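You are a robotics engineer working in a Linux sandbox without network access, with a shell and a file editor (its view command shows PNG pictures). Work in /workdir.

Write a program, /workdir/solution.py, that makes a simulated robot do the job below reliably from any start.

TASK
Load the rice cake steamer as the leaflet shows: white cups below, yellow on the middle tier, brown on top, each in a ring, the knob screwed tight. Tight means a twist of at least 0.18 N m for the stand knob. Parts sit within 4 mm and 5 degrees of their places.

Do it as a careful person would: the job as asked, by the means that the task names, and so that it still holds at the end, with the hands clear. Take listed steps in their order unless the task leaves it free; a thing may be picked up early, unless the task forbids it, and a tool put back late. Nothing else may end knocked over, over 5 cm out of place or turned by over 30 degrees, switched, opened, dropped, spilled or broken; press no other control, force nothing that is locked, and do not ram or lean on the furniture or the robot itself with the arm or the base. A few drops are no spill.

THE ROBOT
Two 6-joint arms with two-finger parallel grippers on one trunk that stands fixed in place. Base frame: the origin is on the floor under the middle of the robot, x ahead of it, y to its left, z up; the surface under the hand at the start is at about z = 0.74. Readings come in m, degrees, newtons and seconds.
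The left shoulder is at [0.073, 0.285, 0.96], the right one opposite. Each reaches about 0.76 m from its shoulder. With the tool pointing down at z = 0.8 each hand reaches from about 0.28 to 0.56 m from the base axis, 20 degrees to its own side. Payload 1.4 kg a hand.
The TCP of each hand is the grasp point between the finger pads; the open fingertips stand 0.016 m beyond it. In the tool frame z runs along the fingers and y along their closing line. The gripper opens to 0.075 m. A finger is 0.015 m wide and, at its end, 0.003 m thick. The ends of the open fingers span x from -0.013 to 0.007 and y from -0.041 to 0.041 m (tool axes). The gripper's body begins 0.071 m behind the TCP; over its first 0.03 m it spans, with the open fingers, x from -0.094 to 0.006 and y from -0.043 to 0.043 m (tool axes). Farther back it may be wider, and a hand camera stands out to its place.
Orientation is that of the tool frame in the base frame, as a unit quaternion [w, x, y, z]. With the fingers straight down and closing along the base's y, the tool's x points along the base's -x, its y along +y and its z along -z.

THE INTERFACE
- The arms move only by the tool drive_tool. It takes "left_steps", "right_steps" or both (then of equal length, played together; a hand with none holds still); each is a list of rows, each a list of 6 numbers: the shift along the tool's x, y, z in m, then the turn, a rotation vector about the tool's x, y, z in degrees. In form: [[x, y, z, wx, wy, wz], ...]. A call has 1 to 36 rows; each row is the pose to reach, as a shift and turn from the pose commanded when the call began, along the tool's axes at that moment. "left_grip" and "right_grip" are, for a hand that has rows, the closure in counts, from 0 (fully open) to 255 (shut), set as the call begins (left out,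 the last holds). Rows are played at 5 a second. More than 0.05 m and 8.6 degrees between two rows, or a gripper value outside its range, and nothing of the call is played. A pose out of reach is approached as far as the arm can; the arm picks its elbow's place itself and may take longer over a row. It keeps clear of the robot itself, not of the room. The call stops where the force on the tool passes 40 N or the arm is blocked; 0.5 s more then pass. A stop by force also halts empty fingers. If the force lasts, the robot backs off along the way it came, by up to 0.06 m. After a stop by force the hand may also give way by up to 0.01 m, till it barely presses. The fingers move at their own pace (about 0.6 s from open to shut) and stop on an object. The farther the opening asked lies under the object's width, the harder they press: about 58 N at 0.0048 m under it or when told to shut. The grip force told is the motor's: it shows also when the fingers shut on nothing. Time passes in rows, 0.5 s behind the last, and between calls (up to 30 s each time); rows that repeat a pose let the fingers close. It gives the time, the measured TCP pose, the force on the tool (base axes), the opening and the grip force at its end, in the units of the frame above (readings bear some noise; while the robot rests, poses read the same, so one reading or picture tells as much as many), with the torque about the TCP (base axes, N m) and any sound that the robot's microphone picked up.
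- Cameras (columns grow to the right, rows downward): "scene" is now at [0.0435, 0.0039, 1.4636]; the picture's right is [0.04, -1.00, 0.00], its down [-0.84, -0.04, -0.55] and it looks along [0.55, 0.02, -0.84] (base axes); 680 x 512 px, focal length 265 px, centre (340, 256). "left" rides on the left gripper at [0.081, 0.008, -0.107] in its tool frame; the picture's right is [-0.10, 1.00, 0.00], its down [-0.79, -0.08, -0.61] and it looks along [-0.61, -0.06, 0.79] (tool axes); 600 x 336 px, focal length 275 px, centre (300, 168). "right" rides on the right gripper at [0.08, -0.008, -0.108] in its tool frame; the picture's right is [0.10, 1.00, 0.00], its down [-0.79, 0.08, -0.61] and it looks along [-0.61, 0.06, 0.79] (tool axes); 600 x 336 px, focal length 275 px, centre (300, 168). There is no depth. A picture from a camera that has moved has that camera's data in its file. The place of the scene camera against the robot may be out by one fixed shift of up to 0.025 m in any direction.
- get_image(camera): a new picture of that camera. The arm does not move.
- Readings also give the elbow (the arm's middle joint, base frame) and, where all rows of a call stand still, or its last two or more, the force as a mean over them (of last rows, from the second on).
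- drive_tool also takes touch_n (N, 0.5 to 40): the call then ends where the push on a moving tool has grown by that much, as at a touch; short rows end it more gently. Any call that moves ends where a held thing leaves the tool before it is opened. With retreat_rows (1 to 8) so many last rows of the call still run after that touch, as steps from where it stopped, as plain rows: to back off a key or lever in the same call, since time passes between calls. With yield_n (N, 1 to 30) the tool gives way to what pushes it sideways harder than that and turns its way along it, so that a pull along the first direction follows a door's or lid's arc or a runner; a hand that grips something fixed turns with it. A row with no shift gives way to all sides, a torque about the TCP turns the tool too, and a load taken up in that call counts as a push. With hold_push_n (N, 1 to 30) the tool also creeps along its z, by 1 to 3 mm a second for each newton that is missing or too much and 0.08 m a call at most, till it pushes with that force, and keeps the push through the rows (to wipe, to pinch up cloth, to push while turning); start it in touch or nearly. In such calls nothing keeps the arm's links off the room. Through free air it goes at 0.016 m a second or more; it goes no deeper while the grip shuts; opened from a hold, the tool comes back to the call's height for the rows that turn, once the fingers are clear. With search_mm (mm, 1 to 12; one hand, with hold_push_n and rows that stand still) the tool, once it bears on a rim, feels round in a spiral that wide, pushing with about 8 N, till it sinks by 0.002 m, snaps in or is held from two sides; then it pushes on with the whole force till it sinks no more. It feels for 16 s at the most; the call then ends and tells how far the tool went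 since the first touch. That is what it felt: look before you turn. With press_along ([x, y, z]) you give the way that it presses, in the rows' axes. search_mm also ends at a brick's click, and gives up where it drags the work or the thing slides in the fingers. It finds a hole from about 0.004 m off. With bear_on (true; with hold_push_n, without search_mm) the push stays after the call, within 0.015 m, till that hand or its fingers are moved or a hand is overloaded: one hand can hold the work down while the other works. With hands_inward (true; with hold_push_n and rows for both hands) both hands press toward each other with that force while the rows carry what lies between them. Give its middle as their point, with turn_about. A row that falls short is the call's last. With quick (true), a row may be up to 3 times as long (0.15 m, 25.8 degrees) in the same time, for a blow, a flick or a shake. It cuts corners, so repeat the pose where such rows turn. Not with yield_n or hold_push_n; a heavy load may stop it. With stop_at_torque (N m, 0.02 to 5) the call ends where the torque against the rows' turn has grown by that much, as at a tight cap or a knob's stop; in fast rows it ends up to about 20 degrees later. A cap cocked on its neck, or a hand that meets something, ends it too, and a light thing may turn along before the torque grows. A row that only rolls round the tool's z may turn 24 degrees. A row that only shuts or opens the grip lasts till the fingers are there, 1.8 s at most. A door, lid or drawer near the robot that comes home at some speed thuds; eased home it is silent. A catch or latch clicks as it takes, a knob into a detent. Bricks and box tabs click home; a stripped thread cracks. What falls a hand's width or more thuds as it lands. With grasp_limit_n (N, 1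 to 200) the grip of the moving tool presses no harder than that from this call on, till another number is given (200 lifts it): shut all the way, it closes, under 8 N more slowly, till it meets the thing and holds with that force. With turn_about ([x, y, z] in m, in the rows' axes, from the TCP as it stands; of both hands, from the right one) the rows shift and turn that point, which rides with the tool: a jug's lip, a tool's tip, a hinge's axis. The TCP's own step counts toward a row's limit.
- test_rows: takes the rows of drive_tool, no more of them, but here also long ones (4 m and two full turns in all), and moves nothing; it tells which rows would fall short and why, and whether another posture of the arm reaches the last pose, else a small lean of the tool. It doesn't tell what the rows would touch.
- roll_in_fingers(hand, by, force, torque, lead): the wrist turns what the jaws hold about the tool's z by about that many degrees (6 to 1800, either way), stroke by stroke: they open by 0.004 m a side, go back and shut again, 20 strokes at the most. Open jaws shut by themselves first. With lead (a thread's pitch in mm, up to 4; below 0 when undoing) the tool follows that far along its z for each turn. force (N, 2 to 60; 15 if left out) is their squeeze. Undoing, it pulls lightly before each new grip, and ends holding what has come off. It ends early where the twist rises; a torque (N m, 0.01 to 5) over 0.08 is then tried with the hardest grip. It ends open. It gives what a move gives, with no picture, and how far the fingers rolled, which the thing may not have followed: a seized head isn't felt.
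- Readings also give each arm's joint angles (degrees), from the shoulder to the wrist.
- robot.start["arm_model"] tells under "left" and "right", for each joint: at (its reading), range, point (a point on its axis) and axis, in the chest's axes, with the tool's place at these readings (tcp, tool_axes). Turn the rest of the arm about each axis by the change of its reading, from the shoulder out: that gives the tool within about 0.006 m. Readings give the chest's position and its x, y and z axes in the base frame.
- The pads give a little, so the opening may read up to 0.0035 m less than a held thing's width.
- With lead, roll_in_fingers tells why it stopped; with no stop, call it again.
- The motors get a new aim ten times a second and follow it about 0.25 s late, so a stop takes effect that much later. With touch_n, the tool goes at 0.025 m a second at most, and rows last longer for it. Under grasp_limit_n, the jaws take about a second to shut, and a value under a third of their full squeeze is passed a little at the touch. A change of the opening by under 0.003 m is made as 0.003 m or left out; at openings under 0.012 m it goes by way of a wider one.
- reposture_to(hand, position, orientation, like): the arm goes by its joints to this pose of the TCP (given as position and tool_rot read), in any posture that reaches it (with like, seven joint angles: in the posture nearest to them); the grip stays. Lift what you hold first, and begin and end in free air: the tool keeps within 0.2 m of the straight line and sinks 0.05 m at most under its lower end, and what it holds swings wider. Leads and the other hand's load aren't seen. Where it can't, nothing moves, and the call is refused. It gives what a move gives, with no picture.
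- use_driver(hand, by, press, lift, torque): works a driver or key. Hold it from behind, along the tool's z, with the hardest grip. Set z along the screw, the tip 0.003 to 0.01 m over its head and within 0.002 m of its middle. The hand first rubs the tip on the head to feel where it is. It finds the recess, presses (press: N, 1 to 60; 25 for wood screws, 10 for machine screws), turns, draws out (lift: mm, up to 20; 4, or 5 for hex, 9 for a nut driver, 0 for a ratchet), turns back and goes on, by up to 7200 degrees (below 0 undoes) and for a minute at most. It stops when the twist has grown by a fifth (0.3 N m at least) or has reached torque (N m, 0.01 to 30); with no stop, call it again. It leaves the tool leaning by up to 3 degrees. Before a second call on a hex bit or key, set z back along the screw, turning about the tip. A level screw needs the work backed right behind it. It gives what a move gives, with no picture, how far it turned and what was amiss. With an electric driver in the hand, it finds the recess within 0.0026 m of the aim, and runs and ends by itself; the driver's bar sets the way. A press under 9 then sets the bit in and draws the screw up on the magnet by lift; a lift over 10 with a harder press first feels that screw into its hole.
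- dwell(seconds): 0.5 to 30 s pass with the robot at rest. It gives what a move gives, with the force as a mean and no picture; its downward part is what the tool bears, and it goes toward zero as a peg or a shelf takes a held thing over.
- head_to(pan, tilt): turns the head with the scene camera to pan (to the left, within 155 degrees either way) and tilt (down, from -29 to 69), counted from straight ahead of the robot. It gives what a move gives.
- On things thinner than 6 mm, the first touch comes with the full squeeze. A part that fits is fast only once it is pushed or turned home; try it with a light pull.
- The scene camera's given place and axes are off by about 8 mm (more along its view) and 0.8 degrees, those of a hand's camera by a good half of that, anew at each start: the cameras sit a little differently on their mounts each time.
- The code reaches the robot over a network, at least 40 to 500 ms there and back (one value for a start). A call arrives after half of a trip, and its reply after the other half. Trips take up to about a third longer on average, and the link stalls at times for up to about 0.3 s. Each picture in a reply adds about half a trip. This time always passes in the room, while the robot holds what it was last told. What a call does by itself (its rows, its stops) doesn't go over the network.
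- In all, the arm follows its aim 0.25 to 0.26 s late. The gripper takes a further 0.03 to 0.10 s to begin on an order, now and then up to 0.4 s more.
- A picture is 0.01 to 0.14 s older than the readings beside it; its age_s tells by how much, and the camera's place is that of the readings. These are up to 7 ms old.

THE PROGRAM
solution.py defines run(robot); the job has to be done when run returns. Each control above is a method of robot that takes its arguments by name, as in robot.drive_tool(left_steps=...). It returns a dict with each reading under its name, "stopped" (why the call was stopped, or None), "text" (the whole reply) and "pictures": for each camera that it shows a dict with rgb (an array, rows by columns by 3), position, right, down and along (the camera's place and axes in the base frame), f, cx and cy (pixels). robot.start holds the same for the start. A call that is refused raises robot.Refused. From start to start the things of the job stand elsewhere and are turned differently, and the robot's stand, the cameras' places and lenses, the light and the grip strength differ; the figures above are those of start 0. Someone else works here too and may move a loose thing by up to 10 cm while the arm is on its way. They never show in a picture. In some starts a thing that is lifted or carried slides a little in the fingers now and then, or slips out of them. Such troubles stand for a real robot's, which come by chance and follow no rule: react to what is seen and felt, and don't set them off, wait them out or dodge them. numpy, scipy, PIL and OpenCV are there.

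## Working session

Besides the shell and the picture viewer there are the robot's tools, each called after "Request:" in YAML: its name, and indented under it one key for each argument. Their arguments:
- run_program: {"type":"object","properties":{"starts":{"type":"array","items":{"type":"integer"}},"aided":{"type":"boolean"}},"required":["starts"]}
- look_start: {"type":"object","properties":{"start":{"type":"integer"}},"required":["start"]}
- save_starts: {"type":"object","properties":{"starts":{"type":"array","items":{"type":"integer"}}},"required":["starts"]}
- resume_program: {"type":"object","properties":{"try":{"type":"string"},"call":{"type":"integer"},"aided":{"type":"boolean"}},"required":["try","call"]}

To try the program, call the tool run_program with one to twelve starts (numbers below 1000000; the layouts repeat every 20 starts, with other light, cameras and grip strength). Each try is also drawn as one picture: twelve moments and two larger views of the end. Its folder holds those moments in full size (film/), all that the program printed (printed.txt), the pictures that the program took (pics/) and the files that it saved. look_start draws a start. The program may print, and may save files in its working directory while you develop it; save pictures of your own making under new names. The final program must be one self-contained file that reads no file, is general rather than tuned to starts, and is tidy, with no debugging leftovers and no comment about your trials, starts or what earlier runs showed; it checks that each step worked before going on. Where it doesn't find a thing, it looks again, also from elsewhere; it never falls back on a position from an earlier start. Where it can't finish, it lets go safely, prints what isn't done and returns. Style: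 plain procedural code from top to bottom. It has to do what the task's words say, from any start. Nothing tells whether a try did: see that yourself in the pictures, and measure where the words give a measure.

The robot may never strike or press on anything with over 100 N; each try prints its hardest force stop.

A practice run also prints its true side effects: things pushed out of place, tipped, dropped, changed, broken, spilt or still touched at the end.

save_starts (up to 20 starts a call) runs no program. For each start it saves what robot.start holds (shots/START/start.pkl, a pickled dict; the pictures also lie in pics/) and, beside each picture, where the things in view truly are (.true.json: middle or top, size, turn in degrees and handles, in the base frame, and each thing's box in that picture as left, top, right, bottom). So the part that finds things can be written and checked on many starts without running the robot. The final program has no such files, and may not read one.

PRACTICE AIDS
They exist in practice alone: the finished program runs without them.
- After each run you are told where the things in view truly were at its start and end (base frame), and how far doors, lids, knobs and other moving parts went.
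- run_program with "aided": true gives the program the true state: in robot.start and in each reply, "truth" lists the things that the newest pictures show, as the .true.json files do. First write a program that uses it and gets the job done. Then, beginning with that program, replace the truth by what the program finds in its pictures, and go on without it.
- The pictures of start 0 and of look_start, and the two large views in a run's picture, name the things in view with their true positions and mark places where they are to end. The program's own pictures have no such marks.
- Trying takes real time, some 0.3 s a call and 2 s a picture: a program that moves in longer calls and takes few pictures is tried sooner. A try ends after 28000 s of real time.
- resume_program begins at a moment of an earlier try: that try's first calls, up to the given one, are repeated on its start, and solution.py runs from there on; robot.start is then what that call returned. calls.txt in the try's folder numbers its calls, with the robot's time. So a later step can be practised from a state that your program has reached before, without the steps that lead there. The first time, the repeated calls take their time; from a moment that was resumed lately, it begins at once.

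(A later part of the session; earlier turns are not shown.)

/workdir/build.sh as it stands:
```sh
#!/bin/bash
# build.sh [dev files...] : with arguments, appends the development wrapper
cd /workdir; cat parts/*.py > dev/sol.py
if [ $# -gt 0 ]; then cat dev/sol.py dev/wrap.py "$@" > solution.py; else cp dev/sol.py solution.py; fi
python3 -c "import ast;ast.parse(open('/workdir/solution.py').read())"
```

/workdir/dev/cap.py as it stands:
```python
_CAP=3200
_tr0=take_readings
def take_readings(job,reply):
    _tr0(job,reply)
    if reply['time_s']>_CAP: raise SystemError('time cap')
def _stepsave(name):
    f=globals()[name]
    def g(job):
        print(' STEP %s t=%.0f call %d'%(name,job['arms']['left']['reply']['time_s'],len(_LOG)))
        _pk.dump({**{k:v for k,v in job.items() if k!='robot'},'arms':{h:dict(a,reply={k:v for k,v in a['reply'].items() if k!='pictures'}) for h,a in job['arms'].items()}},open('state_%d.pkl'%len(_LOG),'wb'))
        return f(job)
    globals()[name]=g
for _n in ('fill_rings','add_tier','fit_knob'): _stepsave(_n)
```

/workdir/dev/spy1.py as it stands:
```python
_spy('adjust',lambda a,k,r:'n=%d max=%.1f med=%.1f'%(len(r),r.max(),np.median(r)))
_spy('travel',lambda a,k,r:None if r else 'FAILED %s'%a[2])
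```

Request:
run_program:
  starts: [151,152]
  aided: true

```text
start 151: the program ran to its end; ended at 456 s after 253 calls; force stops 0; side effects: none; picture: runs/046_start151/film.png
truly, at the start (base frame, m): steamer stand middle [0.378, 0.058, 0.829], turned 5.0 degrees; white batter cup middle [0.23, -0.235, 0.764], turned -84.0 degrees; white batter cup middle [0.253, -0.069, 0.764], turned 91.0 degrees; white batter cup middle [0.418, -0.169, 0.764], turned 167.0 degrees; white batter cup middle [0.485, -0.224, 0.764], turned -85.0 degrees; steamer tier middle [0.415, 0.28, 0.771], turned -69.0 degrees; yellow batter cup middle [0.472, -0.296, 0.764], turned 88.0 degrees; yellow batter cup middle [0.354, -0.306, 0.764], turned 91.0 degrees; yellow batter cup middle [0.35, -0.146, 0.764], turned 91.0 degrees; yellow batter cup middle [0.352, -0.226, 0.764], turned 91.0 degrees; steamer tier middle [0.262, 0.412, 0.771], turned -49.0 degrees; brown batter cup middle [0.259, -0.308, 0.764], turned 91.0 degrees; brown batter cup middle [0.216, 0.063, 0.764], turned -149.0 degrees; brown batter cup middle [0.443, -0.064, 0.764], turned 91.0 degrees; brown batter cup middle [0.201, -0.167, 0.764], turned 10.0 degrees; stand knob middle [0.258, 0.205, 0.762], turned -124.0 degrees
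truly, at the end (base frame, m): steamer stand middle [0.378, 0.058, 0.829], turned 5.0 degrees; white batter cup middle [0.345, 0.019, 0.785], turned 71.0 degrees; white batter cup middle [0.419, 0.026, 0.785], turned -91.0 degrees; steamer tier middle [0.378, 0.058, 0.831], turned -84.0 degrees; yellow batter cup middle [0.472, -0.296, 0.764], turned 88.0 degrees; yellow batter cup middle [0.354, -0.306, 0.764], turned 91.0 degrees; yellow batter cup middle [0.35, -0.146, 0.764], turned 91.0 degrees; yellow batter cup middle [0.352, -0.226, 0.764], turned 91.0 degrees; steamer tier middle [0.258, 0.405, 0.771], turned -85.0 degrees; brown batter cup middle [0.259, -0.308, 0.764], turned 91.0 degrees; brown batter cup middle [0.432, -0.167, 0.764], turned -115.0 degrees; brown batter cup middle [0.443, -0.064, 0.764], turned 91.0 degrees; brown batter cup middle [0.201, -0.167, 0.764], turned 10.0 degrees; stand knob middle [0.258, 0.205, 0.762], turned -124.0 degrees; green napkin middle [0.538, -0.463, 0.763], its own corners [[0.553, -0.467, 0.741], [0.571, -0.36, 0.741], [0.506, -0.395, 0.754], [0.521, -0.583, 0.741]], 23% lying open
cal True
filled True
drop 192 [  0.404   0.167   0.998  76.012 -26.059  -2.023] [('steamer t', [0.415, 0.281, 0.771], 0), ('steamer t', [0.394, 0.199, 0.797], 17)]
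tier True 252

start 152: the program ran to its end; ended at 368 s after 178 calls; force stops 0; side effects: none; picture: runs/046_start152/film.png
truly, at the start (base frame, m): steamer stand middle [0.465, 0.253, 0.829], turned -90.0 degrees; white batter cup middle [0.302, -0.045, 0.764], turned 158.0 degrees; white batter cup middle [0.291, 0.122, 0.764], turned -79.0 degrees; white batter cup middle [0.559, 0.016, 0.764], turned 11.0 degrees; white batter cup middle [0.54, -0.052, 0.764], turned 90.0 degrees; steamer tier middle [0.52, 0.453, 0.771], turned -70.0 degrees; yellow batter cup middle [0.546, -0.166, 0.764], turned -109.0 degrees; yellow batter cup middle [0.455, -0.124, 0.764], turned -64.0 degrees; yellow batter cup middle [0.445, 0.028, 0.764], turned 90.0 degrees; yellow batter cup middle [0.463, -0.041, 0.764], turned 147.0 degrees; steamer tier middle [0.388, 0.678, 0.771], turned 85.0 degrees; brown batter cup middle [0.35, -0.132, 0.764], turned 90.0 degrees; brown batter cup middle [0.403, 0.112, 0.764], turned -11.0 degrees; brown batter cup middle [0.54, 0.108, 0.764], turned 90.0 degrees; brown batter cup middle [0.35, 0.028, 0.764], turned 90.0 degrees; stand knob middle [0.285, 0.225, 0.762], turned -8.0 degrees
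truly, at the end (base frame, m): steamer stand middle [0.465, 0.253, 0.829], turned -90.0 degrees; white batter cup middle [0.302, -0.045, 0.764], turned 158.0 degrees; white batter cup middle [0.291, 0.122, 0.764], turned -79.0 degrees; white batter cup middle [0.559, 0.016, 0.764], turned 11.0 degrees; white batter cup middle [0.54, -0.052, 0.764], turned 90.0 degrees; steamer tier middle [0.465, 0.252, 0.831], turned -88.0 degrees; yellow batter cup middle [0.546, -0.166, 0.764], turned -109.0 degrees; yellow batter cup middle [0.455, -0.124, 0.764], turned -64.0 degrees; yellow batter cup middle [0.445, 0.028, 0.764], turned 90.0 degrees; yellow batter cup middle [0.463, -0.041, 0.764], turned 147.0 degrees; steamer tier middle [0.464, 0.252, 0.873], turned -2.0 degrees; brown batter cup middle [0.35, -0.132, 0.764], turned 90.0 degrees; brown batter cup middle [0.403, 0.112, 0.764], turned -11.0 degrees; brown batter cup middle [0.54, 0.108, 0.764], turned 90.0 degrees; brown batter cup middle [0.35, 0.028, 0.764], turned 90.0 degrees; stand knob middle [0.285, 0.225, 0.762], turned -8.0 degrees
cal True
tier 0 True 73
drop 110 [  0.497   0.37    1.    -22.187  18.675   1.738] [('steamer t', [0.465, 0.253, 0.831], 2), ('steamer t', [0.495, 0.384, 0.806], 27)]
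tier 1 True 177
```

```bash
cd /workdir; ./build.sh dev/spy1.py dev/spy2.py dev/cap.py; rm -rf tmp/parts_run047; cp -r parts tmp/parts_run047
```

```text
(no output)
```

Request:
run_program:
  starts: [171,172,173,174,175,176,177,178,179,160,161,163]
  aided: true

```text
start 171: the program ran to its end; ended at 1424 s after 689 calls; force stops 0; side effects: none; picture: runs/047_start171/film.png
truly, at the start (base frame, m): steamer stand middle [0.378, 0.058, 0.829], turned 5.0 degrees; white batter cup middle [0.23, -0.235, 0.764], turned -84.0 degrees; white batter cup middle [0.253, -0.069, 0.764], turned 91.0 degrees; white batter cup middle [0.418, -0.169, 0.764], turned 167.0 degrees; white batter cup middle [0.485, -0.224, 0.764], turned -85.0 degrees; steamer tier middle [0.415, 0.28, 0.771], turned -69.0 degrees; yellow batter cup middle [0.472, -0.296, 0.764], turned 88.0 degrees; yellow batter cup middle [0.354, -0.306, 0.764], turned 91.0 degrees; yellow batter cup middle [0.35, -0.146, 0.764], turned 91.0 degrees; yellow batter cup middle [0.352, -0.226, 0.764], turned 91.0 degrees; steamer tier middle [0.262, 0.412, 0.771], turned -49.0 degrees; brown batter cup middle [0.259, -0.308, 0.764], turned 91.0 degrees; brown batter cup middle [0.216, 0.063, 0.764], turned -149.0 degrees; brown batter cup middle [0.443, -0.064, 0.764], turned 91.0 degrees; brown batter cup middle [0.201, -0.167, 0.764], turned 10.0 degrees; stand knob middle [0.258, 0.205, 0.762], turned -124.0 degrees
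truly, at the end (base frame, m): steamer stand middle [0.417, 0.104, 0.829], turned 3.0 degrees; white batter cup middle [0.454, 0.069, 0.785], turned 129.0 degrees; steamer tier middle [0.418, 0.104, 0.873], turned -87.0 degrees; steamer tier middle [0.418, 0.103, 0.831], turned -177.0 degrees; brown batter cup middle [0.379, 0.138, 0.869], turned 28.0 degrees; brown batter cup middle [0.452, 0.142, 0.869], turned -45.0 degrees; brown batter cup middle [0.382, 0.064, 0.869], turned 110.0 degrees; brown batter cup middle [0.456, 0.069, 0.869], turned -71.0 degrees; stand knob middle [0.417, 0.104, 0.906], turned -118.0 degrees; green napkin middle [0.538, -0.463, 0.763], its own corners [[0.553, -0.467, 0.741], [0.571, -0.36, 0.741], [0.506, -0.395, 0.754], [0.521, -0.583, 0.741]], 23% lying open
The steamer is loaded and its knob is tight.

start 172: the program ran to its end; ended at 1252 s after 646 calls; force stops 0; side effects: none; picture: runs/047_start172/film.png
truly, at the start (base frame, m): steamer stand middle [0.465, 0.253, 0.829], turned -90.0 degrees; white batter cup middle [0.302, -0.045, 0.764], turned 158.0 degrees; white batter cup middle [0.291, 0.122, 0.764], turned -79.0 degrees; white batter cup middle [0.559, 0.016, 0.764], turned 11.0 degrees; white batter cup middle [0.54, -0.052, 0.764], turned 90.0 degrees; steamer tier middle [0.52, 0.453, 0.771], turned -70.0 degrees; yellow batter cup middle [0.546, -0.166, 0.764], turned -109.0 degrees; yellow batter cup middle [0.455, -0.124, 0.764], turned -64.0 degrees; yellow batter cup middle [0.445, 0.028, 0.764], turned 90.0 degrees; yellow batter cup middle [0.463, -0.041, 0.764], turned 147.0 degrees; steamer tier middle [0.388, 0.678, 0.771], turned 85.0 degrees; brown batter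 cup middle [0.35, -0.132, 0.764], turned 90.0 degrees; brown batter cup middle [0.403, 0.112, 0.764], turned -11.0 degrees; brown batter cup middle [0.54, 0.108, 0.764], turned 90.0 degrees; brown batter cup middle [0.35, 0.028, 0.764], turned 90.0 degrees; stand knob middle [0.285, 0.225, 0.762], turned -8.0 degrees
truly, at the end (base frame, m): steamer stand middle [0.465, 0.253, 0.829], turned -90.0 degrees; white batter cup middle [0.427, 0.217, 0.785], turned -130.0 degrees; steamer tier middle [0.465, 0.253, 0.831], turned -89.0 degrees; yellow batter cup middle [0.428, 0.214, 0.827], turned -132.0 degrees; steamer tier middle [0.464, 0.253, 0.873], turned 1.0 degrees; brown batter cup middle [0.5, 0.292, 0.869], turned 152.0 degrees; brown batter cup middle [0.426, 0.289, 0.869], turned -23.0 degrees; brown batter cup middle [0.501, 0.219, 0.869], turned 71.0 degrees; brown batter cup middle [0.427, 0.217, 0.869], turned 158.0 degrees; stand knob middle [0.465, 0.253, 0.906], turned 4.0 degrees
The steamer is loaded and its knob is tight.

start 173: the program ran to its end; ended at 1204 s after 644 calls; force stops 0; side effects: none; picture: runs/047_start173/film.png
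truly, at the start (base frame, m): steamer stand middle [0.415, 0.103, 0.829], turned -90.0 degrees; white batter cup middle [0.325, -0.214, 0.764], turned -162.0 degrees; white batter cup middle [0.353, -0.039, 0.764], turned -111.0 degrees; white batter cup middle [0.5, -0.132, 0.764], turned 161.0 degrees; white batter cup middle [0.252, -0.2, 0.764], turned 163.0 degrees; steamer tier middle [0.47, 0.303, 0.771], turned -70.0 degrees; yellow batter cup middle [0.53, -0.271, 0.764], turned 12.0 degrees; yellow batter cup middle [0.436, -0.252, 0.764], turned -32.0 degrees; yellow batter cup middle [0.421, -0.349, 0.754], turned 73.0 degrees; yellow batter cup middle [0.395, -0.178, 0.764], turned -78.0 degrees; steamer tier middle [0.32, 0.438, 0.771], turned -50.0 degrees; brown batter cup middle [0.249, -0.294, 0.764], turned 107.0 degrees; brown batter cup middle [0.29, 0.188, 0.764], turned -104.0 degrees; brown batter cup middle [0.542, -0.049, 0.764], turned -37.0 degrees; brown batter cup middle [0.3, -0.122, 0.764], turned 90.0 degrees; stand knob middle [0.284, 0.262, 0.762], turned 138.0 degrees
truly, at the end (base frame, m): steamer stand middle [0.415, 0.103, 0.829], turned -90.0 degrees; white batter cup middle [0.451, 0.068, 0.785], turned -151.0 degrees; steamer tier middle [0.415, 0.103, 0.831], turned -90.0 degrees; steamer tier middle [0.414, 0.103, 0.873], turned -91.0 degrees; brown batter cup middle [0.449, 0.066, 0.869], turned -77.0 degrees; brown batter cup middle [0.45, 0.139, 0.869], turned 175.0 degrees; brown batter cup middle [0.377, 0.141, 0.869], turned -59.0 degrees; brown batter cup middle [0.376, 0.068, 0.869], turned 105.0 degrees; stand knob middle [0.415, 0.103, 0.906], turned 131.0 degrees; green napkin middle [0.588, -0.463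, 0.763], its own corners [[0.603, -0.467, 0.741], [0.621, -0.36, 0.741], [0.556, -0.395, 0.754], [0.571, -0.583, 0.741]], 23% lying open
The steamer is loaded and its knob is tight.

start 174: the program ran to its end; ended at 1204 s after 634 calls; force stops 0; side effects: none; picture: runs/047_start174/film.png
truly, at the start (base frame, m): steamer stand middle [0.468, 0.142, 0.829], turned 97.0 degrees; white batter cup middle [0.33, -0.152, 0.764], turned -10.0 degrees; white batter cup middle [0.297, -0.006, 0.764], turned -170.0 degrees; white batter cup middle [0.544, -0.063, 0.764], turned 91.0 degrees; white batter cup middle [0.579, -0.16, 0.764], turned -94.0 degrees; steamer tier middle [0.516, 0.361, 0.771], turned -69.0 degrees; yellow batter cup middle [0.49, -0.215, 0.764], turned -169.0 degrees; yellow batter cup middle [0.419, -0.251, 0.764], turned -84.0 degrees; yellow batter cup middle [0.378, -0.068, 0.764], turned 111.0 degrees; yellow batter cup middle [0.455, -0.128, 0.764], turned -172.0 degrees; steamer tier middle [0.386, 0.571, 0.771], turned 176.0 degrees; brown batter cup middle [0.314, -0.238, 0.764], turned -126.0 degrees; brown batter cup middle [0.316, 0.217, 0.764], turned -62.0 degrees; brown batter cup middle [0.599, 0.009, 0.764], turned -119.0 degrees; brown batter cup middle [0.5, -0.298, 0.754], turned 48.0 degrees; stand knob middle [0.333, 0.359, 0.762], turned 171.0 degrees
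truly, at the end (base frame, m): steamer stand middle [0.468, 0.142, 0.829], turned 97.0 degrees; steamer tier middle [0.468, 0.142, 0.873], turned -84.0 degrees; steamer tier middle [0.468, 0.142, 0.831], turned 96.0 degrees; brown batter cup middle [0.5, 0.182, 0.869], turned -16.0 degrees; brown batter cup middle [0.508, 0.109, 0.869], turned -59.0 degrees; brown batter cup middle [0.427, 0.175, 0.869], turned -147.0 degrees; brown batter cup middle [0.435, 0.1, 0.869], turned 96.0 degrees; stand knob middle [0.468, 0.143, 0.906], turned 108.0 degrees
The steamer is loaded and its knob is tight.

start 175: the program ran to its end; ended at 1693 s after 781 calls; force stops 0; side effects: none; picture: runs/047_start175/film.png
truly, at the start (base frame, m): steamer stand middle [0.507, 0.059, 0.829], turned -88.0 degrees; white batter cup middle [0.402, -0.249, 0.764], turned 92.0 degrees; white batter cup middle [0.35, 0.083, 0.764], turned 174.0 degrees; white batter cup middle [0.589, -0.163, 0.764], turned 92.0 degrees; white batter cup middle [0.592, -0.243, 0.764], turned 92.0 degrees; steamer tier middle [0.556, 0.261, 0.771], turned -68.0 degrees; yellow batter cup middle [0.577, -0.33, 0.764], turned -144.0 degrees; yellow batter cup middle [0.499, -0.326, 0.764], turned 92.0 degrees; yellow batter cup middle [0.494, -0.166, 0.764], turned 92.0 degrees; yellow batter cup middle [0.484, -0.263, 0.764], turned -93.0 degrees; steamer tier middle [0.402, 0.391, 0.771], turned -48.0 degrees; brown batter cup middle [0.404, -0.329, 0.764], turned 92.0 degrees; brown batter cup middle [0.518, -0.092, 0.764], turned 23.0 degrees; brown batter cup middle [0.679, -0.272, 0.76], turned 123.0 degrees; brown batter cup middle [0.399, -0.169, 0.764], turned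 92.0 degrees; stand knob middle [0.378, 0.183, 0.762], turned 1.0 degrees
truly, at the end (base frame, m): steamer stand middle [0.508, 0.059, 0.829], turned -88.0 degrees; white batter cup middle [0.471, 0.021, 0.785], turned 136.0 degrees; white batter cup middle [0.545, 0.024, 0.785], turned 144.0 degrees; steamer tier middle [0.507, 0.059, 0.831], turned -89.0 degrees; yellow batter cup middle [0.472, 0.02, 0.827], turned -103.0 degrees; yellow batter cup middle [0.545, 0.023, 0.827], turned 109.0 degrees; steamer tier middle [0.508, 0.059, 0.873], turned -89.0 degrees; brown batter cup middle [0.473, 0.022, 0.869], turned 134.0 degrees; brown batter cup middle [0.542, 0.097, 0.869], turned -124.0 degrees; brown batter cup middle [0.469, 0.095, 0.869], turned 32.0 degrees; brown batter cup middle [0.544, 0.024, 0.869], turned 116.0 degrees; stand knob middle [0.508, 0.059, 0.906], turned -40.0 degrees
The steamer is loaded and its knob is tight.

start 176: the program ran to its end; ended at 984 s after 514 calls; force stops 0; side effects: none; picture: runs/047_start176/film.png
truly, at the start (base frame, m): steamer stand middle [0.514, 0.096, 0.829], turned -90.0 degrees; white batter cup middle [0.4, -0.21, 0.764], turned 90.0 degrees; white batter cup middle [0.399, -0.05, 0.764], turned 90.0 degrees; white batter cup middle [0.59, -0.129, 0.764], turned 90.0 degrees; white batter cup middle [0.59, -0.209, 0.764], turned 90.0 degrees; steamer tier middle [0.568, 0.296, 0.771], turned -70.0 degrees; yellow batter cup middle [0.621, -0.278, 0.764], turned 77.0 degrees; yellow batter cup middle [0.537, -0.307, 0.764], turned 8.0 degrees; yellow batter cup middle [0.495, -0.129, 0.764], turned 90.0 degrees; yellow batter cup middle [0.473, -0.199, 0.764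], turned -127.0 degrees; steamer tier middle [0.417, 0.43, 0.771], turned -50.0 degrees; brown batter cup middle [0.424, -0.31, 0.764], turned -169.0 degrees; brown batter cup middle [0.494, -0.049, 0.764], turned 90.0 degrees; brown batter cup middle [0.596, -0.06, 0.764], turned -73.0 degrees; brown batter cup middle [0.4, -0.13, 0.764], turned 90.0 degrees; stand knob middle [0.367, 0.039, 0.762], turned -167.0 degrees
truly, at the end (base frame, m): steamer stand middle [0.584, 0.062, 0.829], turned -90.0 degrees; white batter cup middle [0.546, 0.1, 0.785], turned 95.0 degrees; white batter cup middle [0.548, 0.027, 0.785], turned 38.0 degrees; white batter cup middle [0.59, -0.129, 0.764], turned 90.0 degrees; white batter cup middle [0.404, -0.051, 0.764], turned 115.0 degrees; steamer tier middle [0.568, 0.296, 0.771], turned -70.0 degrees; yellow batter cup middle [0.621, -0.278, 0.764], turned 77.0 degrees; yellow batter cup middle [0.537, -0.307, 0.764], turned 8.0 degrees; yellow batter cup middle [0.495, -0.129, 0.764], turned 90.0 degrees; yellow batter cup middle [0.473, -0.199, 0.764], turned -127.0 degrees; steamer tier middle [0.417, 0.43, 0.771], turned -50.0 degrees; brown batter cup middle [0.424, -0.31, 0.764], turned -169.0 degrees; brown batter cup middle [0.494, -0.049, 0.764], turned 90.0 degrees; brown batter cup middle [0.596, -0.06, 0.764], turned -73.0 degrees; brown batter cup middle [0.4, -0.13, 0.764], turned 90.0 degrees; stand knob middle [0.367, 0.039, 0.762], turned -167.0 degrees
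Not done: the white cups, the middle tier, the yellow cups, the top tier, the brown cups, the knob

start 177: the program ran to its end; ended at 1321 s after 710 calls; force stops 0; side effects: none; picture: runs/047_start177/film.png
truly, at the start (base frame, m): steamer stand middle [0.515, 0.103, 0.829], turned -90.0 degrees; white batter cup middle [0.395, -0.225, 0.764], turned -67.0 degrees; white batter cup middle [0.367, 0.17, 0.764], turned -31.0 degrees; white batter cup middle [0.59, -0.122, 0.764], turned 90.0 degrees; white batter cup middle [0.59, -0.202, 0.764], turned 90.0 degrees; steamer tier middle [0.57, 0.303, 0.771], turned -70.0 degrees; yellow batter cup middle [0.582, -0.312, 0.764], turned -61.0 degrees; yellow batter cup middle [0.495, -0.282, 0.764], turned 90.0 degrees; yellow batter cup middle [0.495, -0.122, 0.764], turned 90.0 degrees; yellow batter cup middle [0.495, -0.202, 0.764], turned 90.0 degrees; steamer tier middle [0.42, 0.438, 0.771], turned -50.0 degrees; brown batter cup middle [0.346, -0.314, 0.764], turned -78.0 degrees; brown batter cup middle [0.363, -0.048, 0.764], turned 28.0 degrees; brown batter cup middle [0.662, -0.065, 0.764], turned -91.0 degrees; brown batter cup middle [0.368, -0.136, 0.764], turned -98.0 degrees; stand knob middle [0.367, 0.269, 0.762], turned -113.0 degrees
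truly, at the end (base frame, m): steamer stand middle [0.515, 0.103, 0.829], turned -90.0 degrees; white batter cup middle [0.551, 0.067, 0.785], turned -57.0 degrees; white batter cup middle [0.478, 0.066, 0.785], turned 121.0 degrees; steamer tier middle [0.515, 0.103, 0.831], turned -90.0 degrees; yellow batter cup middle [0.476, 0.066, 0.827], turned 108.0 degrees; yellow batter cup middle [0.55, 0.066, 0.827], turned 66.0 degrees; steamer tier middle [0.515, 0.103, 0.873], turned -91.0 degrees; brown batter cup middle [0.477, 0.068, 0.869], turned -34.0 degrees; brown batter cup middle [0.552, 0.138, 0.869], turned 112.0 degrees; brown batter cup middle [0.478, 0.141, 0.869], turned -75.0 degrees; brown batter cup middle [0.55, 0.066, 0.869], turned -68.0 degrees; stand knob middle [0.515, 0.103, 0.906], turned -158.0 degrees
The steamer is loaded and its knob is tight.

start 178: the program ran to its end; ended at 1132 s after 614 calls; force stops 0; side effects: none; picture: runs/047_start178/film.png
truly, at the start (base frame, m): steamer stand middle [0.465, 0.053, 0.829], turned -90.0 degrees; white batter cup middle [0.297, -0.253, 0.764], turned 20.0 degrees; white batter cup middle [0.329, -0.069, 0.764], turned 74.0 degrees; white batter cup middle [0.54, -0.172, 0.764], turned 90.0 degrees; white batter cup middle [0.55, -0.259, 0.764], turned 121.0 degrees; steamer tier middle [0.52, 0.253, 0.771], turned -70.0 degrees; yellow batter cup middle [0.378, -0.363, 0.764], turned 81.0 degrees; yellow batter cup middle [0.462, -0.365, 0.764], turned 151.0 degrees; yellow batter cup middle [0.445, -0.172, 0.764], turned 90.0 degrees; yellow batter cup middle [0.476, -0.261, 0.764], turned -9.0 degrees; steamer tier middle [0.37, 0.388, 0.771], turned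 -50.0 degrees; brown batter cup middle [0.304, -0.345, 0.764], turned 158.0 degrees; brown batter cup middle [0.454, -0.102, 0.764], turned -142.0 degrees; brown batter cup middle [0.549, -0.081, 0.764], turned -93.0 degrees; brown batter cup middle [0.316, -0.163, 0.764], turned -16.0 degrees; stand knob middle [0.282, 0.119, 0.762], turned 113.0 degrees
truly, at the end (base frame, m): steamer stand middle [0.465, 0.053, 0.829], turned -90.0 degrees; white batter cup middle [0.501, 0.017, 0.785], turned 103.0 degrees; white batter cup middle [0.428, 0.015, 0.785], turned 115.0 degrees; steamer tier middle [0.465, 0.053, 0.831], turned -90.0 degrees; yellow batter cup middle [0.502, 0.017, 0.827], turned -172.0 degrees; yellow batter cup middle [0.429, 0.015, 0.827], turned 27.0 degrees; steamer tier middle [0.465, 0.053, 0.873], turned -90.0 degrees; brown batter cup middle [0.428, 0.089, 0.869], turned -153.0 degrees; brown batter cup middle [0.428, 0.015, 0.869], turned -105.0 degrees; brown batter cup middle [0.502, 0.017, 0.869], turned -30.0 degrees; brown batter cup middle [0.502, 0.089, 0.869], turned 49.0 degrees; stand knob middle [0.465, 0.053, 0.906], turned 126.0 degrees
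The steamer is loaded and its knob is tight.

start 179: the program ran to its end; ended at 1505 s after 728 calls; force stops 0; side effects: none; picture: runs/047_start179/film.png
truly, at the start (base frame, m): steamer stand middle [0.53, 0.138, 0.829], turned -91.0 degrees; white batter cup middle [0.361, -0.156, 0.764], turned -121.0 degrees; white batter cup middle [0.284, 0.067, 0.764], turned 74.0 degrees; white batter cup middle [0.503, -0.314, 0.754], turned -179.0 degrees; white batter cup middle [0.535, -0.148, 0.764], turned 90.0 degrees; steamer tier middle [0.512, 0.357, 0.771], turned -70.0 degrees; yellow batter cup middle [0.535, -0.228, 0.764], turned 90.0 degrees; yellow batter cup middle [0.44, -0.228, 0.764], turned 90.0 degrees; yellow batter cup middle [0.416, -0.071, 0.764], turned 103.0 degrees; yellow batter cup middle [0.44, -0.148, 0.764], turned 90.0 degrees; steamer tier middle [0.361, 0.491, 0.771], turned -50.0 degrees; brown batter cup middle [0.295, -0.248, 0.764], turned -26.0 degrees; brown batter cup middle [0.439, 0.012, 0.764], turned 90.0 degrees; brown batter cup middle [0.634, -0.151, 0.754], turned -81.0 degrees; brown batter cup middle [0.344, -0.069, 0.764], turned 90.0 degrees; stand knob middle [0.272, 0.239, 0.762], turned -108.0 degrees
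truly, at the end (base frame, m): steamer stand middle [0.53, 0.139, 0.829], turned -91.0 degrees; white batter cup middle [0.566, 0.102, 0.785], turned -108.0 degrees; white batter cup middle [0.493, 0.101, 0.785], turned -126.0 degrees; steamer tier middle [0.529, 0.139, 0.831], turned -90.0 degrees; yellow batter cup middle [0.492, 0.102, 0.827], turned 125.0 degrees; yellow batter cup middle [0.564, 0.102, 0.827], turned 125.0 degrees; steamer tier middle [0.53, 0.139, 0.873], turned -90.0 degrees; brown batter cup middle [0.492, 0.103, 0.869], turned 46.0 degrees; brown batter cup middle [0.565, 0.175, 0.869], turned 153.0 degrees; brown batter cup middle [0.492, 0.177, 0.869], turned -57.0 degrees; brown batter cup middle [0.564, 0.102, 0.869], turned 123.0 degrees; stand knob middle [0.53, 0.139, 0.906], turned -146.0 degrees
The steamer is loaded and its knob is tight.

start 160: the program ran to its end; ended at 1456 s after 714 calls; force stops 0; side effects: none; picture: runs/047_start160/film.png
truly, at the start (base frame, m): steamer stand middle [0.515, -0.004, 0.829], turned -89.0 degrees; white batter cup middle [0.414, -0.317, 0.764], turned -163.0 degrees; white batter cup middle [0.489, -0.157, 0.764], turned 21.0 degrees; white batter cup middle [0.594, -0.228, 0.764], turned 91.0 degrees; white batter cup middle [0.596, -0.308, 0.764], turned 91.0 degrees; steamer tier middle [0.566, 0.197, 0.771], turned -69.0 degrees; yellow batter cup middle [0.598, -0.416, 0.764], turned -60.0 degrees; yellow batter cup middle [0.514, -0.413, 0.764], turned 53.0 degrees; yellow batter cup middle [0.517, -0.233, 0.764], turned 30.0 degrees; yellow batter cup middle [0.501, -0.31, 0.764], turned 91.0 degrees; steamer tier middle [0.419, 0.411, 0.771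], turned -5.0 degrees; brown batter cup middle [0.365, -0.408, 0.764], turned 99.0 degrees; brown batter cup middle [0.37, 0.029, 0.764], turned 85.0 degrees; brown batter cup middle [0.593, -0.148, 0.764], turned 91.0 degrees; brown batter cup middle [0.37, -0.235, 0.764], turned -164.0 degrees; stand knob middle [0.351, -0.075, 0.762], turned 66.0 degrees
truly, at the end (base frame, m): steamer stand middle [0.515, -0.005, 0.829], turned -90.0 degrees; white batter cup middle [0.551, -0.04, 0.785], turned 173.0 degrees; white batter cup middle [0.477, -0.041, 0.785], turned 47.0 degrees; white batter cup middle [0.477, 0.032, 0.785], turned -13.0 degrees; steamer tier middle [0.515, -0.004, 0.873], turned -89.0 degrees; yellow batter cup middle [0.478, 0.032, 0.827], turned -55.0 degrees; yellow batter cup middle [0.477, -0.042, 0.827], turned 53.0 degrees; yellow batter cup middle [0.552, -0.04, 0.827], turned -75.0 degrees; steamer tier middle [0.515, -0.004, 0.831], turned 1.0 degrees; brown batter cup middle [0.479, -0.04, 0.869], turned 150.0 degrees; brown batter cup middle [0.476, 0.031, 0.869], turned 83.0 degrees; brown batter cup middle [0.551, -0.039, 0.869], turned 58.0 degrees; brown batter cup middle [0.55, 0.033, 0.869], turned -128.0 degrees; stand knob middle [0.515, -0.005, 0.906], turned 44.0 degrees
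The steamer is loaded and its knob is tight.

start 161: the program ran to its end; ended at 1224 s after 639 calls; force stops 0; side effects: none; picture: runs/047_start161/film.png
truly, at the start (base frame, m): steamer stand middle [0.534, 0.192, 0.829], turned -2.0 degrees; white batter cup middle [0.34, -0.09, 0.764], turned 8.0 degrees; white batter cup middle [0.365, 0.047, 0.764], turned 32.0 degrees; white batter cup middle [0.604, -0.035, 0.764], turned 171.0 degrees; white batter cup middle [0.642, -0.143, 0.764], turned 18.0 degrees; steamer tier middle [0.559, 0.404, 0.771], turned -69.0 degrees; yellow batter cup middle [0.427, -0.208, 0.764], turned -5.0 degrees; yellow batter cup middle [0.496, -0.183, 0.764], turned 91.0 degrees; yellow batter cup middle [0.509, -0.032, 0.764], turned 171.0 degrees; yellow batter cup middle [0.495, -0.103, 0.764], turned 91.0 degrees; steamer tier middle [0.406, 0.536, 0.771], turned -49.0 degrees; brown batter cup middle [0.342, -0.184, 0.764], turned 18.0 degrees; brown batter cup middle [0.363, 0.167, 0.764], turned 152.0 degrees; brown batter cup middle [0.561, 0.059, 0.764], turned -44.0 degrees; brown batter cup middle [0.398, -0.025, 0.764], turned 91.0 degrees; stand knob middle [0.375, 0.311, 0.762], turned 157.0 degrees
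truly, at the end (base frame, m): steamer stand middle [0.534, 0.193, 0.829], turned -2.0 degrees; white batter cup middle [0.495, 0.159, 0.785], turned 8.0 degrees; steamer tier middle [0.534, 0.194, 0.831], turned -92.0 degrees; yellow batter cup middle [0.495, 0.159, 0.827], turned 138.0 degrees; steamer tier middle [0.533, 0.194, 0.873], turned -91.0 degrees; brown batter cup middle [0.568, 0.157, 0.869], turned 32.0 degrees; brown batter cup middle [0.494, 0.158, 0.869], turned 172.0 degrees; brown batter cup middle [0.496, 0.232, 0.869], turned -60.0 degrees; brown batter cup middle [0.57, 0.23, 0.869], turned 145.0 degrees; stand knob middle [0.534, 0.193, 0.906], turned 113.0 degrees
The steamer is loaded and its knob is tight.

start 163: the program ran to its end; ended at 1548 s after 738 calls; force stops 0; side effects: none; picture: runs/047_start163/film.png
truly, at the start (base frame, m): steamer stand middle [0.515, 0.053, 0.829], turned -90.0 degrees; white batter cup middle [0.4, -0.252, 0.764], turned 90.0 degrees; white batter cup middle [0.374, -0.036, 0.764], turned -165.0 degrees; white batter cup middle [0.59, -0.172, 0.764], turned 90.0 degrees; white batter cup middle [0.59, -0.252, 0.764], turned 90.0 degrees; steamer tier middle [0.57, 0.253, 0.771], turned -70.0 degrees; yellow batter cup middle [0.565, -0.342, 0.764], turned -155.0 degrees; yellow batter cup middle [0.49, -0.316, 0.764], turned -174.0 degrees; yellow batter cup middle [0.495, -0.172, 0.764], turned 90.0 degrees; yellow batter cup middle [0.482, -0.246, 0.764], turned -65.0 degrees; steamer tier middle [0.432, 0.486, 0.771], turned 22.0 degrees; brown batter cup middle [0.405, -0.36, 0.764], turned 78.0 degrees; brown batter cup middle [0.495, -0.092, 0.764], turned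 90.0 degrees; brown batter cup middle [0.588, -0.08, 0.764], turned -99.0 degrees; brown batter cup middle [0.385, -0.177, 0.764], turned -26.0 degrees; stand knob middle [0.335, 0.23, 0.762], turned -168.0 degrees
truly, at the end (base frame, m): steamer stand middle [0.516, 0.053, 0.829], turned -90.0 degrees; white batter cup middle [0.478, 0.016, 0.785], turned 126.0 degrees; white batter cup middle [0.552, 0.017, 0.785], turned -143.0 degrees; steamer tier middle [0.516, 0.053, 0.831], turned -90.0 degrees; yellow batter cup middle [0.478, 0.015, 0.827], turned -113.0 degrees; yellow batter cup middle [0.551, 0.016, 0.827], turned -174.0 degrees; steamer tier middle [0.515, 0.053, 0.873], turned 0.0 degrees; brown batter cup middle [0.478, 0.016, 0.869], turned 125.0 degrees; brown batter cup middle [0.55, 0.09, 0.869], turned -57.0 degrees; brown batter cup middle [0.478, 0.089, 0.869], turned -124.0 degrees; brown batter cup middle [0.552, 0.017, 0.869], turned 0.0 degrees; stand knob middle [0.516, 0.053, 0.906], turned 160.0 degrees
The steamer is loaded and its knob is tight.
```

```bash
cd /workdir; grep -v 'trim True\|sink\|see_top True\|check_ring True\|see_again  True\|stops so far' runs/047_start176/debug.txt | head -150; cd dev; python3 t70.py 047
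```

```text
  [41] adjust n=24 max=2.0 med=1.2 (3.0s)
  [42] calibrate True (6.2s)
 STEP fill_rings t=69 call 42
  [44] notice fresh [(None, array([0.368, 0.039]))] missing [] (3.2s)
  [44] survey True n=15 missing [] (3.3s)
  [44] plan_move left white [ 0.4   -0.05   0.778] take [-46.  20.] leave [-41.  20.] ring 3 (0.4s)
  [61] see_again held True 0.49 [ 0.4 -1.4 -0.2] lean 3.1
  [61] see_top False [0. 0. 0.] 0.0
  [65] find_stand True (0.1s)
  [65] put_in_ring FAILED (0.5s)
  [70] set_down [0.432 0.144 0.75 ] [-38.  20.   0.] lean 2
  [70] plan_move left white [0.427 0.147 0.778] take [-83. -25.] leave [-142.  -25.] ring 2 (0.2s)
  [84] see_again held True 0.63 [0.7 1.6 0.7] lean 3.7
  [92] check_ring None 0.68 [-0.2  1.3 -0.3] lean 1.9 (0.1s)
  [97] plan_move left white [ 0.401 -0.21   0.778] take [-41.  35.] leave [-37.  35.] ring 1 (0.2s)
  [111] see_again held True 0.39 [ 0.6 -1.3 -0.5] lean 2.2
  [118] plan_move right white [ 0.59  -0.208  0.778] take [10. 15.] leave [41. 15.] ring None (2.8s)
  [135] set_down [0.432 0.024 0.75 ] [41. 15.  0.] lean 1
  [135] plan_move left white [0.43  0.024 0.778] take [-37.   5.] leave [-45.   5.] ring None (2.5s)
  [152] set_down [ 0.408 -0.048  0.75 ] [-45.   5.   0.] lean 2
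  [152] plan_move left white [ 0.405 -0.047  0.778] take [-45.   5.] leave [-37.   5.] ring None (2.4s)
  [167] set_down [0.432 0.024 0.75 ] [-37.   5.   0.] lean 2
  [167] plan_move left white [0.429 0.026 0.778] take [-37.   5.] leave [-45.   5.] ring None (2.3s)
  [182] set_down [ 0.408 -0.048  0.75 ] [-45.   5.   0.] lean 2
  [182] plan_move left white [ 0.406 -0.048  0.778] take [-45.   5.] leave [-37.   5.] ring None (2.5s)
  [197] set_down [0.432 0.024 0.75 ] [-37.   5.   0.] lean 2
  [197] plan_move left white [0.428 0.027 0.778] take [-37.   5.] leave [-45.   5.] ring None (2.2s)
  [213] set_down [ 0.408 -0.048  0.75 ] [-45.   5.   0.] lean 2
  [213] plan_move right white [ 0.405 -0.047  0.778] take [36.  5.] leave [41.  5.] ring None (2.7s)
  [230] set_down [0.432 0.024 0.75 ] [41.  5.  0.] lean 2
  [230] plan_move right white [0.43  0.022 0.778] take [41.  5.] leave [36.  5.] ring None (2.3s)
  [245] set_down [ 0.408 -0.048  0.75 ] [36.  5.  0.] lean 1
  [245] plan_move left white [ 0.404 -0.051  0.778] take [-46.   5.] leave [-37.   5.] ring None (2.4s)
  [262] set_down [0.432 0.024 0.75 ] [-37.   5.   0.] lean 3
  [262] plan_move left white [0.43  0.028 0.778] take [-36.   5.] leave [-45.   5.] ring None (2.4s)
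  [279] set_down [ 0.408 -0.048  0.75 ] [-45.   5.   0.] lean 2
  [279] plan_move right white [ 0.404 -0.046  0.778] take [36.  5.] leave [41.  5.] ring None (2.4s)
  [297] set_down [0.432 0.024 0.75 ] [41.  5.  0.] lean 1
  [297] plan_move right white [0.43  0.022 0.778] take [41.  5.] leave [36.  5.] ring None (3.1s)
  [312] set_down [ 0.408 -0.048  0.75 ] [36.  5.  0.] lean 2
  [312] plan_move left white [ 0.406 -0.048  0.778] take [-45.   5.] leave [-37.   5.] ring None (2.5s)
  [332] set_down [0.432 0.024 0.75 ] [-37.   5.   0.] lean 3
  [332] plan_move left white [0.428 0.026 0.778] take [-37.   5.] leave [-45.   5.] ring None (2.7s)
  [347] set_down [ 0.408 -0.048  0.75 ] [-45.   5.   0.] lean 2
  [347] plan_move right white [ 0.406 -0.045  0.778] take [36.  5.] leave [41.  5.] ring None (3.0s)
  [364] set_down [0.432 0.024 0.75 ] [41.  5.  0.] lean 1
  [364] plan_move right white [0.43  0.022 0.778] take [41.  5.] leave [36.  5.] ring None (2.5s)
  [380] set_down [ 0.408 -0.048  0.75 ] [36.  5.  0.] lean 1
  [380] plan_move left white [ 0.405 -0.049  0.778] take [-45.   5.] leave [-37.   5.] ring None (2.7s)
  [397] set_down [0.432 0.024 0.75 ] [-37.   5.   0.] lean 3
  [397] plan_move left white [0.43  0.023 0.778] take [-37.   5.] leave [-45.   5.] ring None (2.7s)
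  [412] set_down [ 0.408 -0.048  0.75 ] [-45.   5.   0.] lean 1
  [412] plan_move right white [ 0.408 -0.046  0.778] take [36.  5.] leave [41.  5.] ring None (3.0s)
  [429] set_down [0.432 0.024 0.75 ] [41.  5.  0.] lean 1
  [429] plan_move right white [0.429 0.022 0.778] take [41.  5.] leave [36.  5.] ring None (2.6s)
  [445] set_down [ 0.408 -0.048  0.75 ] [36.  5.  0.] lean 1
  [445] plan_move left white [ 0.406 -0.05   0.778] take [-45.   5.] leave [-37.   5.] ring None (2.3s)
  [463] set_down [0.432 0.024 0.75 ] [-37.   5.   0.] lean 2
  [463] plan_move left white [0.431 0.025 0.778] take [-37.   5.] leave [-45.   5.] ring None (2.3s)
  [479] set_down [ 0.408 -0.048  0.75 ] [-45.   5.   0.] lean 1
  [479] plan_move right white [ 0.409 -0.045  0.778] take [36.  5.] leave [41.  5.] ring None (2.6s)
  [498] set_down [0.432 0.024 0.75 ] [41.  5.  0.] lean 1
  [498] plan_move right white [0.43  0.02  0.778] take [41.  5.] leave [36.  5.] ring None (2.4s)
  [513] set_down [ 0.408 -0.048  0.75 ] [36.  5.  0.] lean 1
  [513] fill_rings False (97.2s)
Not done: the white cups, the middle tier, the yellow cups, the top tier, the brown cups, the knob
047_start160 79 right white  F 20 grip call 77 t since grip 1.0..2.9 row 7  / 8 
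    from [  0.487  -0.153   0.777 -33.672  -7.018  -1.766] to [  0.487  -0.154   0.822 -33.788  -6.981  -1.883] open 0.0458 0.0438 0.0 
    cup [0.489, -0.156, 0.764] 0 -> [[([0.475, -0.168, 0.764], 0)], [([0.475, -0.168, 0.764], 0)]] []
047_start163 309 left yellow F 20 grip call 307 t since grip 1.1..3.0 row 7  / 8 
    from [ 0.398 -0.033  0.78  11.469 25.319 -2.348] to [ 0.402 -0.035  0.828 11.959 25.915 -3.352] open 0.0462 0.0432 0.1 
    cup [0.405, -0.026, 0.764] 0 -> [[([0.404, -0.017, 0.764], 0)], [([0.404, -0.017, 0.764], 0)]] []
047_start171 470 right brown  F 20 grip call 468 t since grip 1.2..3.5 row 8  / 8 
    from [  0.197  -0.171   0.784  -0.215 -31.463  -1.609] to [  0.2    -0.171   0.828  -0.137 -31.102  -1.347] open 0.0455 0.0428 0.1 
    cup [0.201, -0.167, 0.764] 0 -> [[([0.199, -0.151, 0.764], 0)], [([0.199, -0.151, 0.764], 0)]] []
047_start174 314 left yellow F 20 grip call 312 t since grip 1.0..2.7 row 7  / 8 
    from [  0.407   0.021   0.778 -85.396  10.734   0.382] to [  0.411   0.021   0.825 -85.367  11.168   0.932] open 0.046 0.0432 0.1 
    cup [0.406, 0.023, 0.764] 0 -> [[([0.394, 0.018, 0.764], 0)], [([0.394, 0.018, 0.764], 0)]] []
047_start175 536 right brown  F 20 grip call 534 t since grip 1.2..3.2 row 6  / 8 
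    from [ 0.7   -0.272  0.753 -3.979 39.347  2.276] to [ 0.702 -0.274  0.798 -4.154 39.959  2.365] open 0.0458 0.0439 0.1 
    cup [0.68, -0.272, 0.76] 25 -> [[([0.696, -0.276, 0.754], 0)], [([0.696, -0.276, 0.754], 0)]] []
047_start177 257 right yellow F 20 grip call 254 t since grip 3.1..6.6 row 12 / 16 
    from [ 0.492 -0.283  0.82   2.22  15.057 -0.178] to [ 0.411  0.017  0.827 41.913 14.945  1.424] open 0.0464 0.0433 0.1 
    cup [0.495, -0.282, 0.807] 0 -> [[([0.441, 0.009, 0.771], 79)], [([0.441, 0.009, 0.771], 79)]] []
047_start179 245 left yellow F 20 grip call 243 t since grip 1.2..3.5 row 8  / 8 
    from [  0.412  -0.075   0.781 -46.984  22.183  -0.683] to [  0.414  -0.075   0.827 -46.877  22.546  -0.672] open 0.0458 0.0441 0.0 
    cup [0.416, -0.071, 0.764] 0 -> [[([0.424, -0.066, 0.764], 0)], [([0.424, -0.066, 0.764], 0)]] []
047_start179 397 left brown  F 20 grip call 395 t since grip 1.2..3.1 row 7  / 8 
    from [  0.434   0.008   0.782 -37.512  27.004  -0.74 ] to [  0.436   0.008   0.829 -37.479  27.874  -0.708] open 0.0462 0.0441 0.0 
    cup [0.439, 0.012, 0.764] 0 -> [[([0.432, 0.0, 0.764], 0)], [([0.432, 0.0, 0.764], 0)]] []
```

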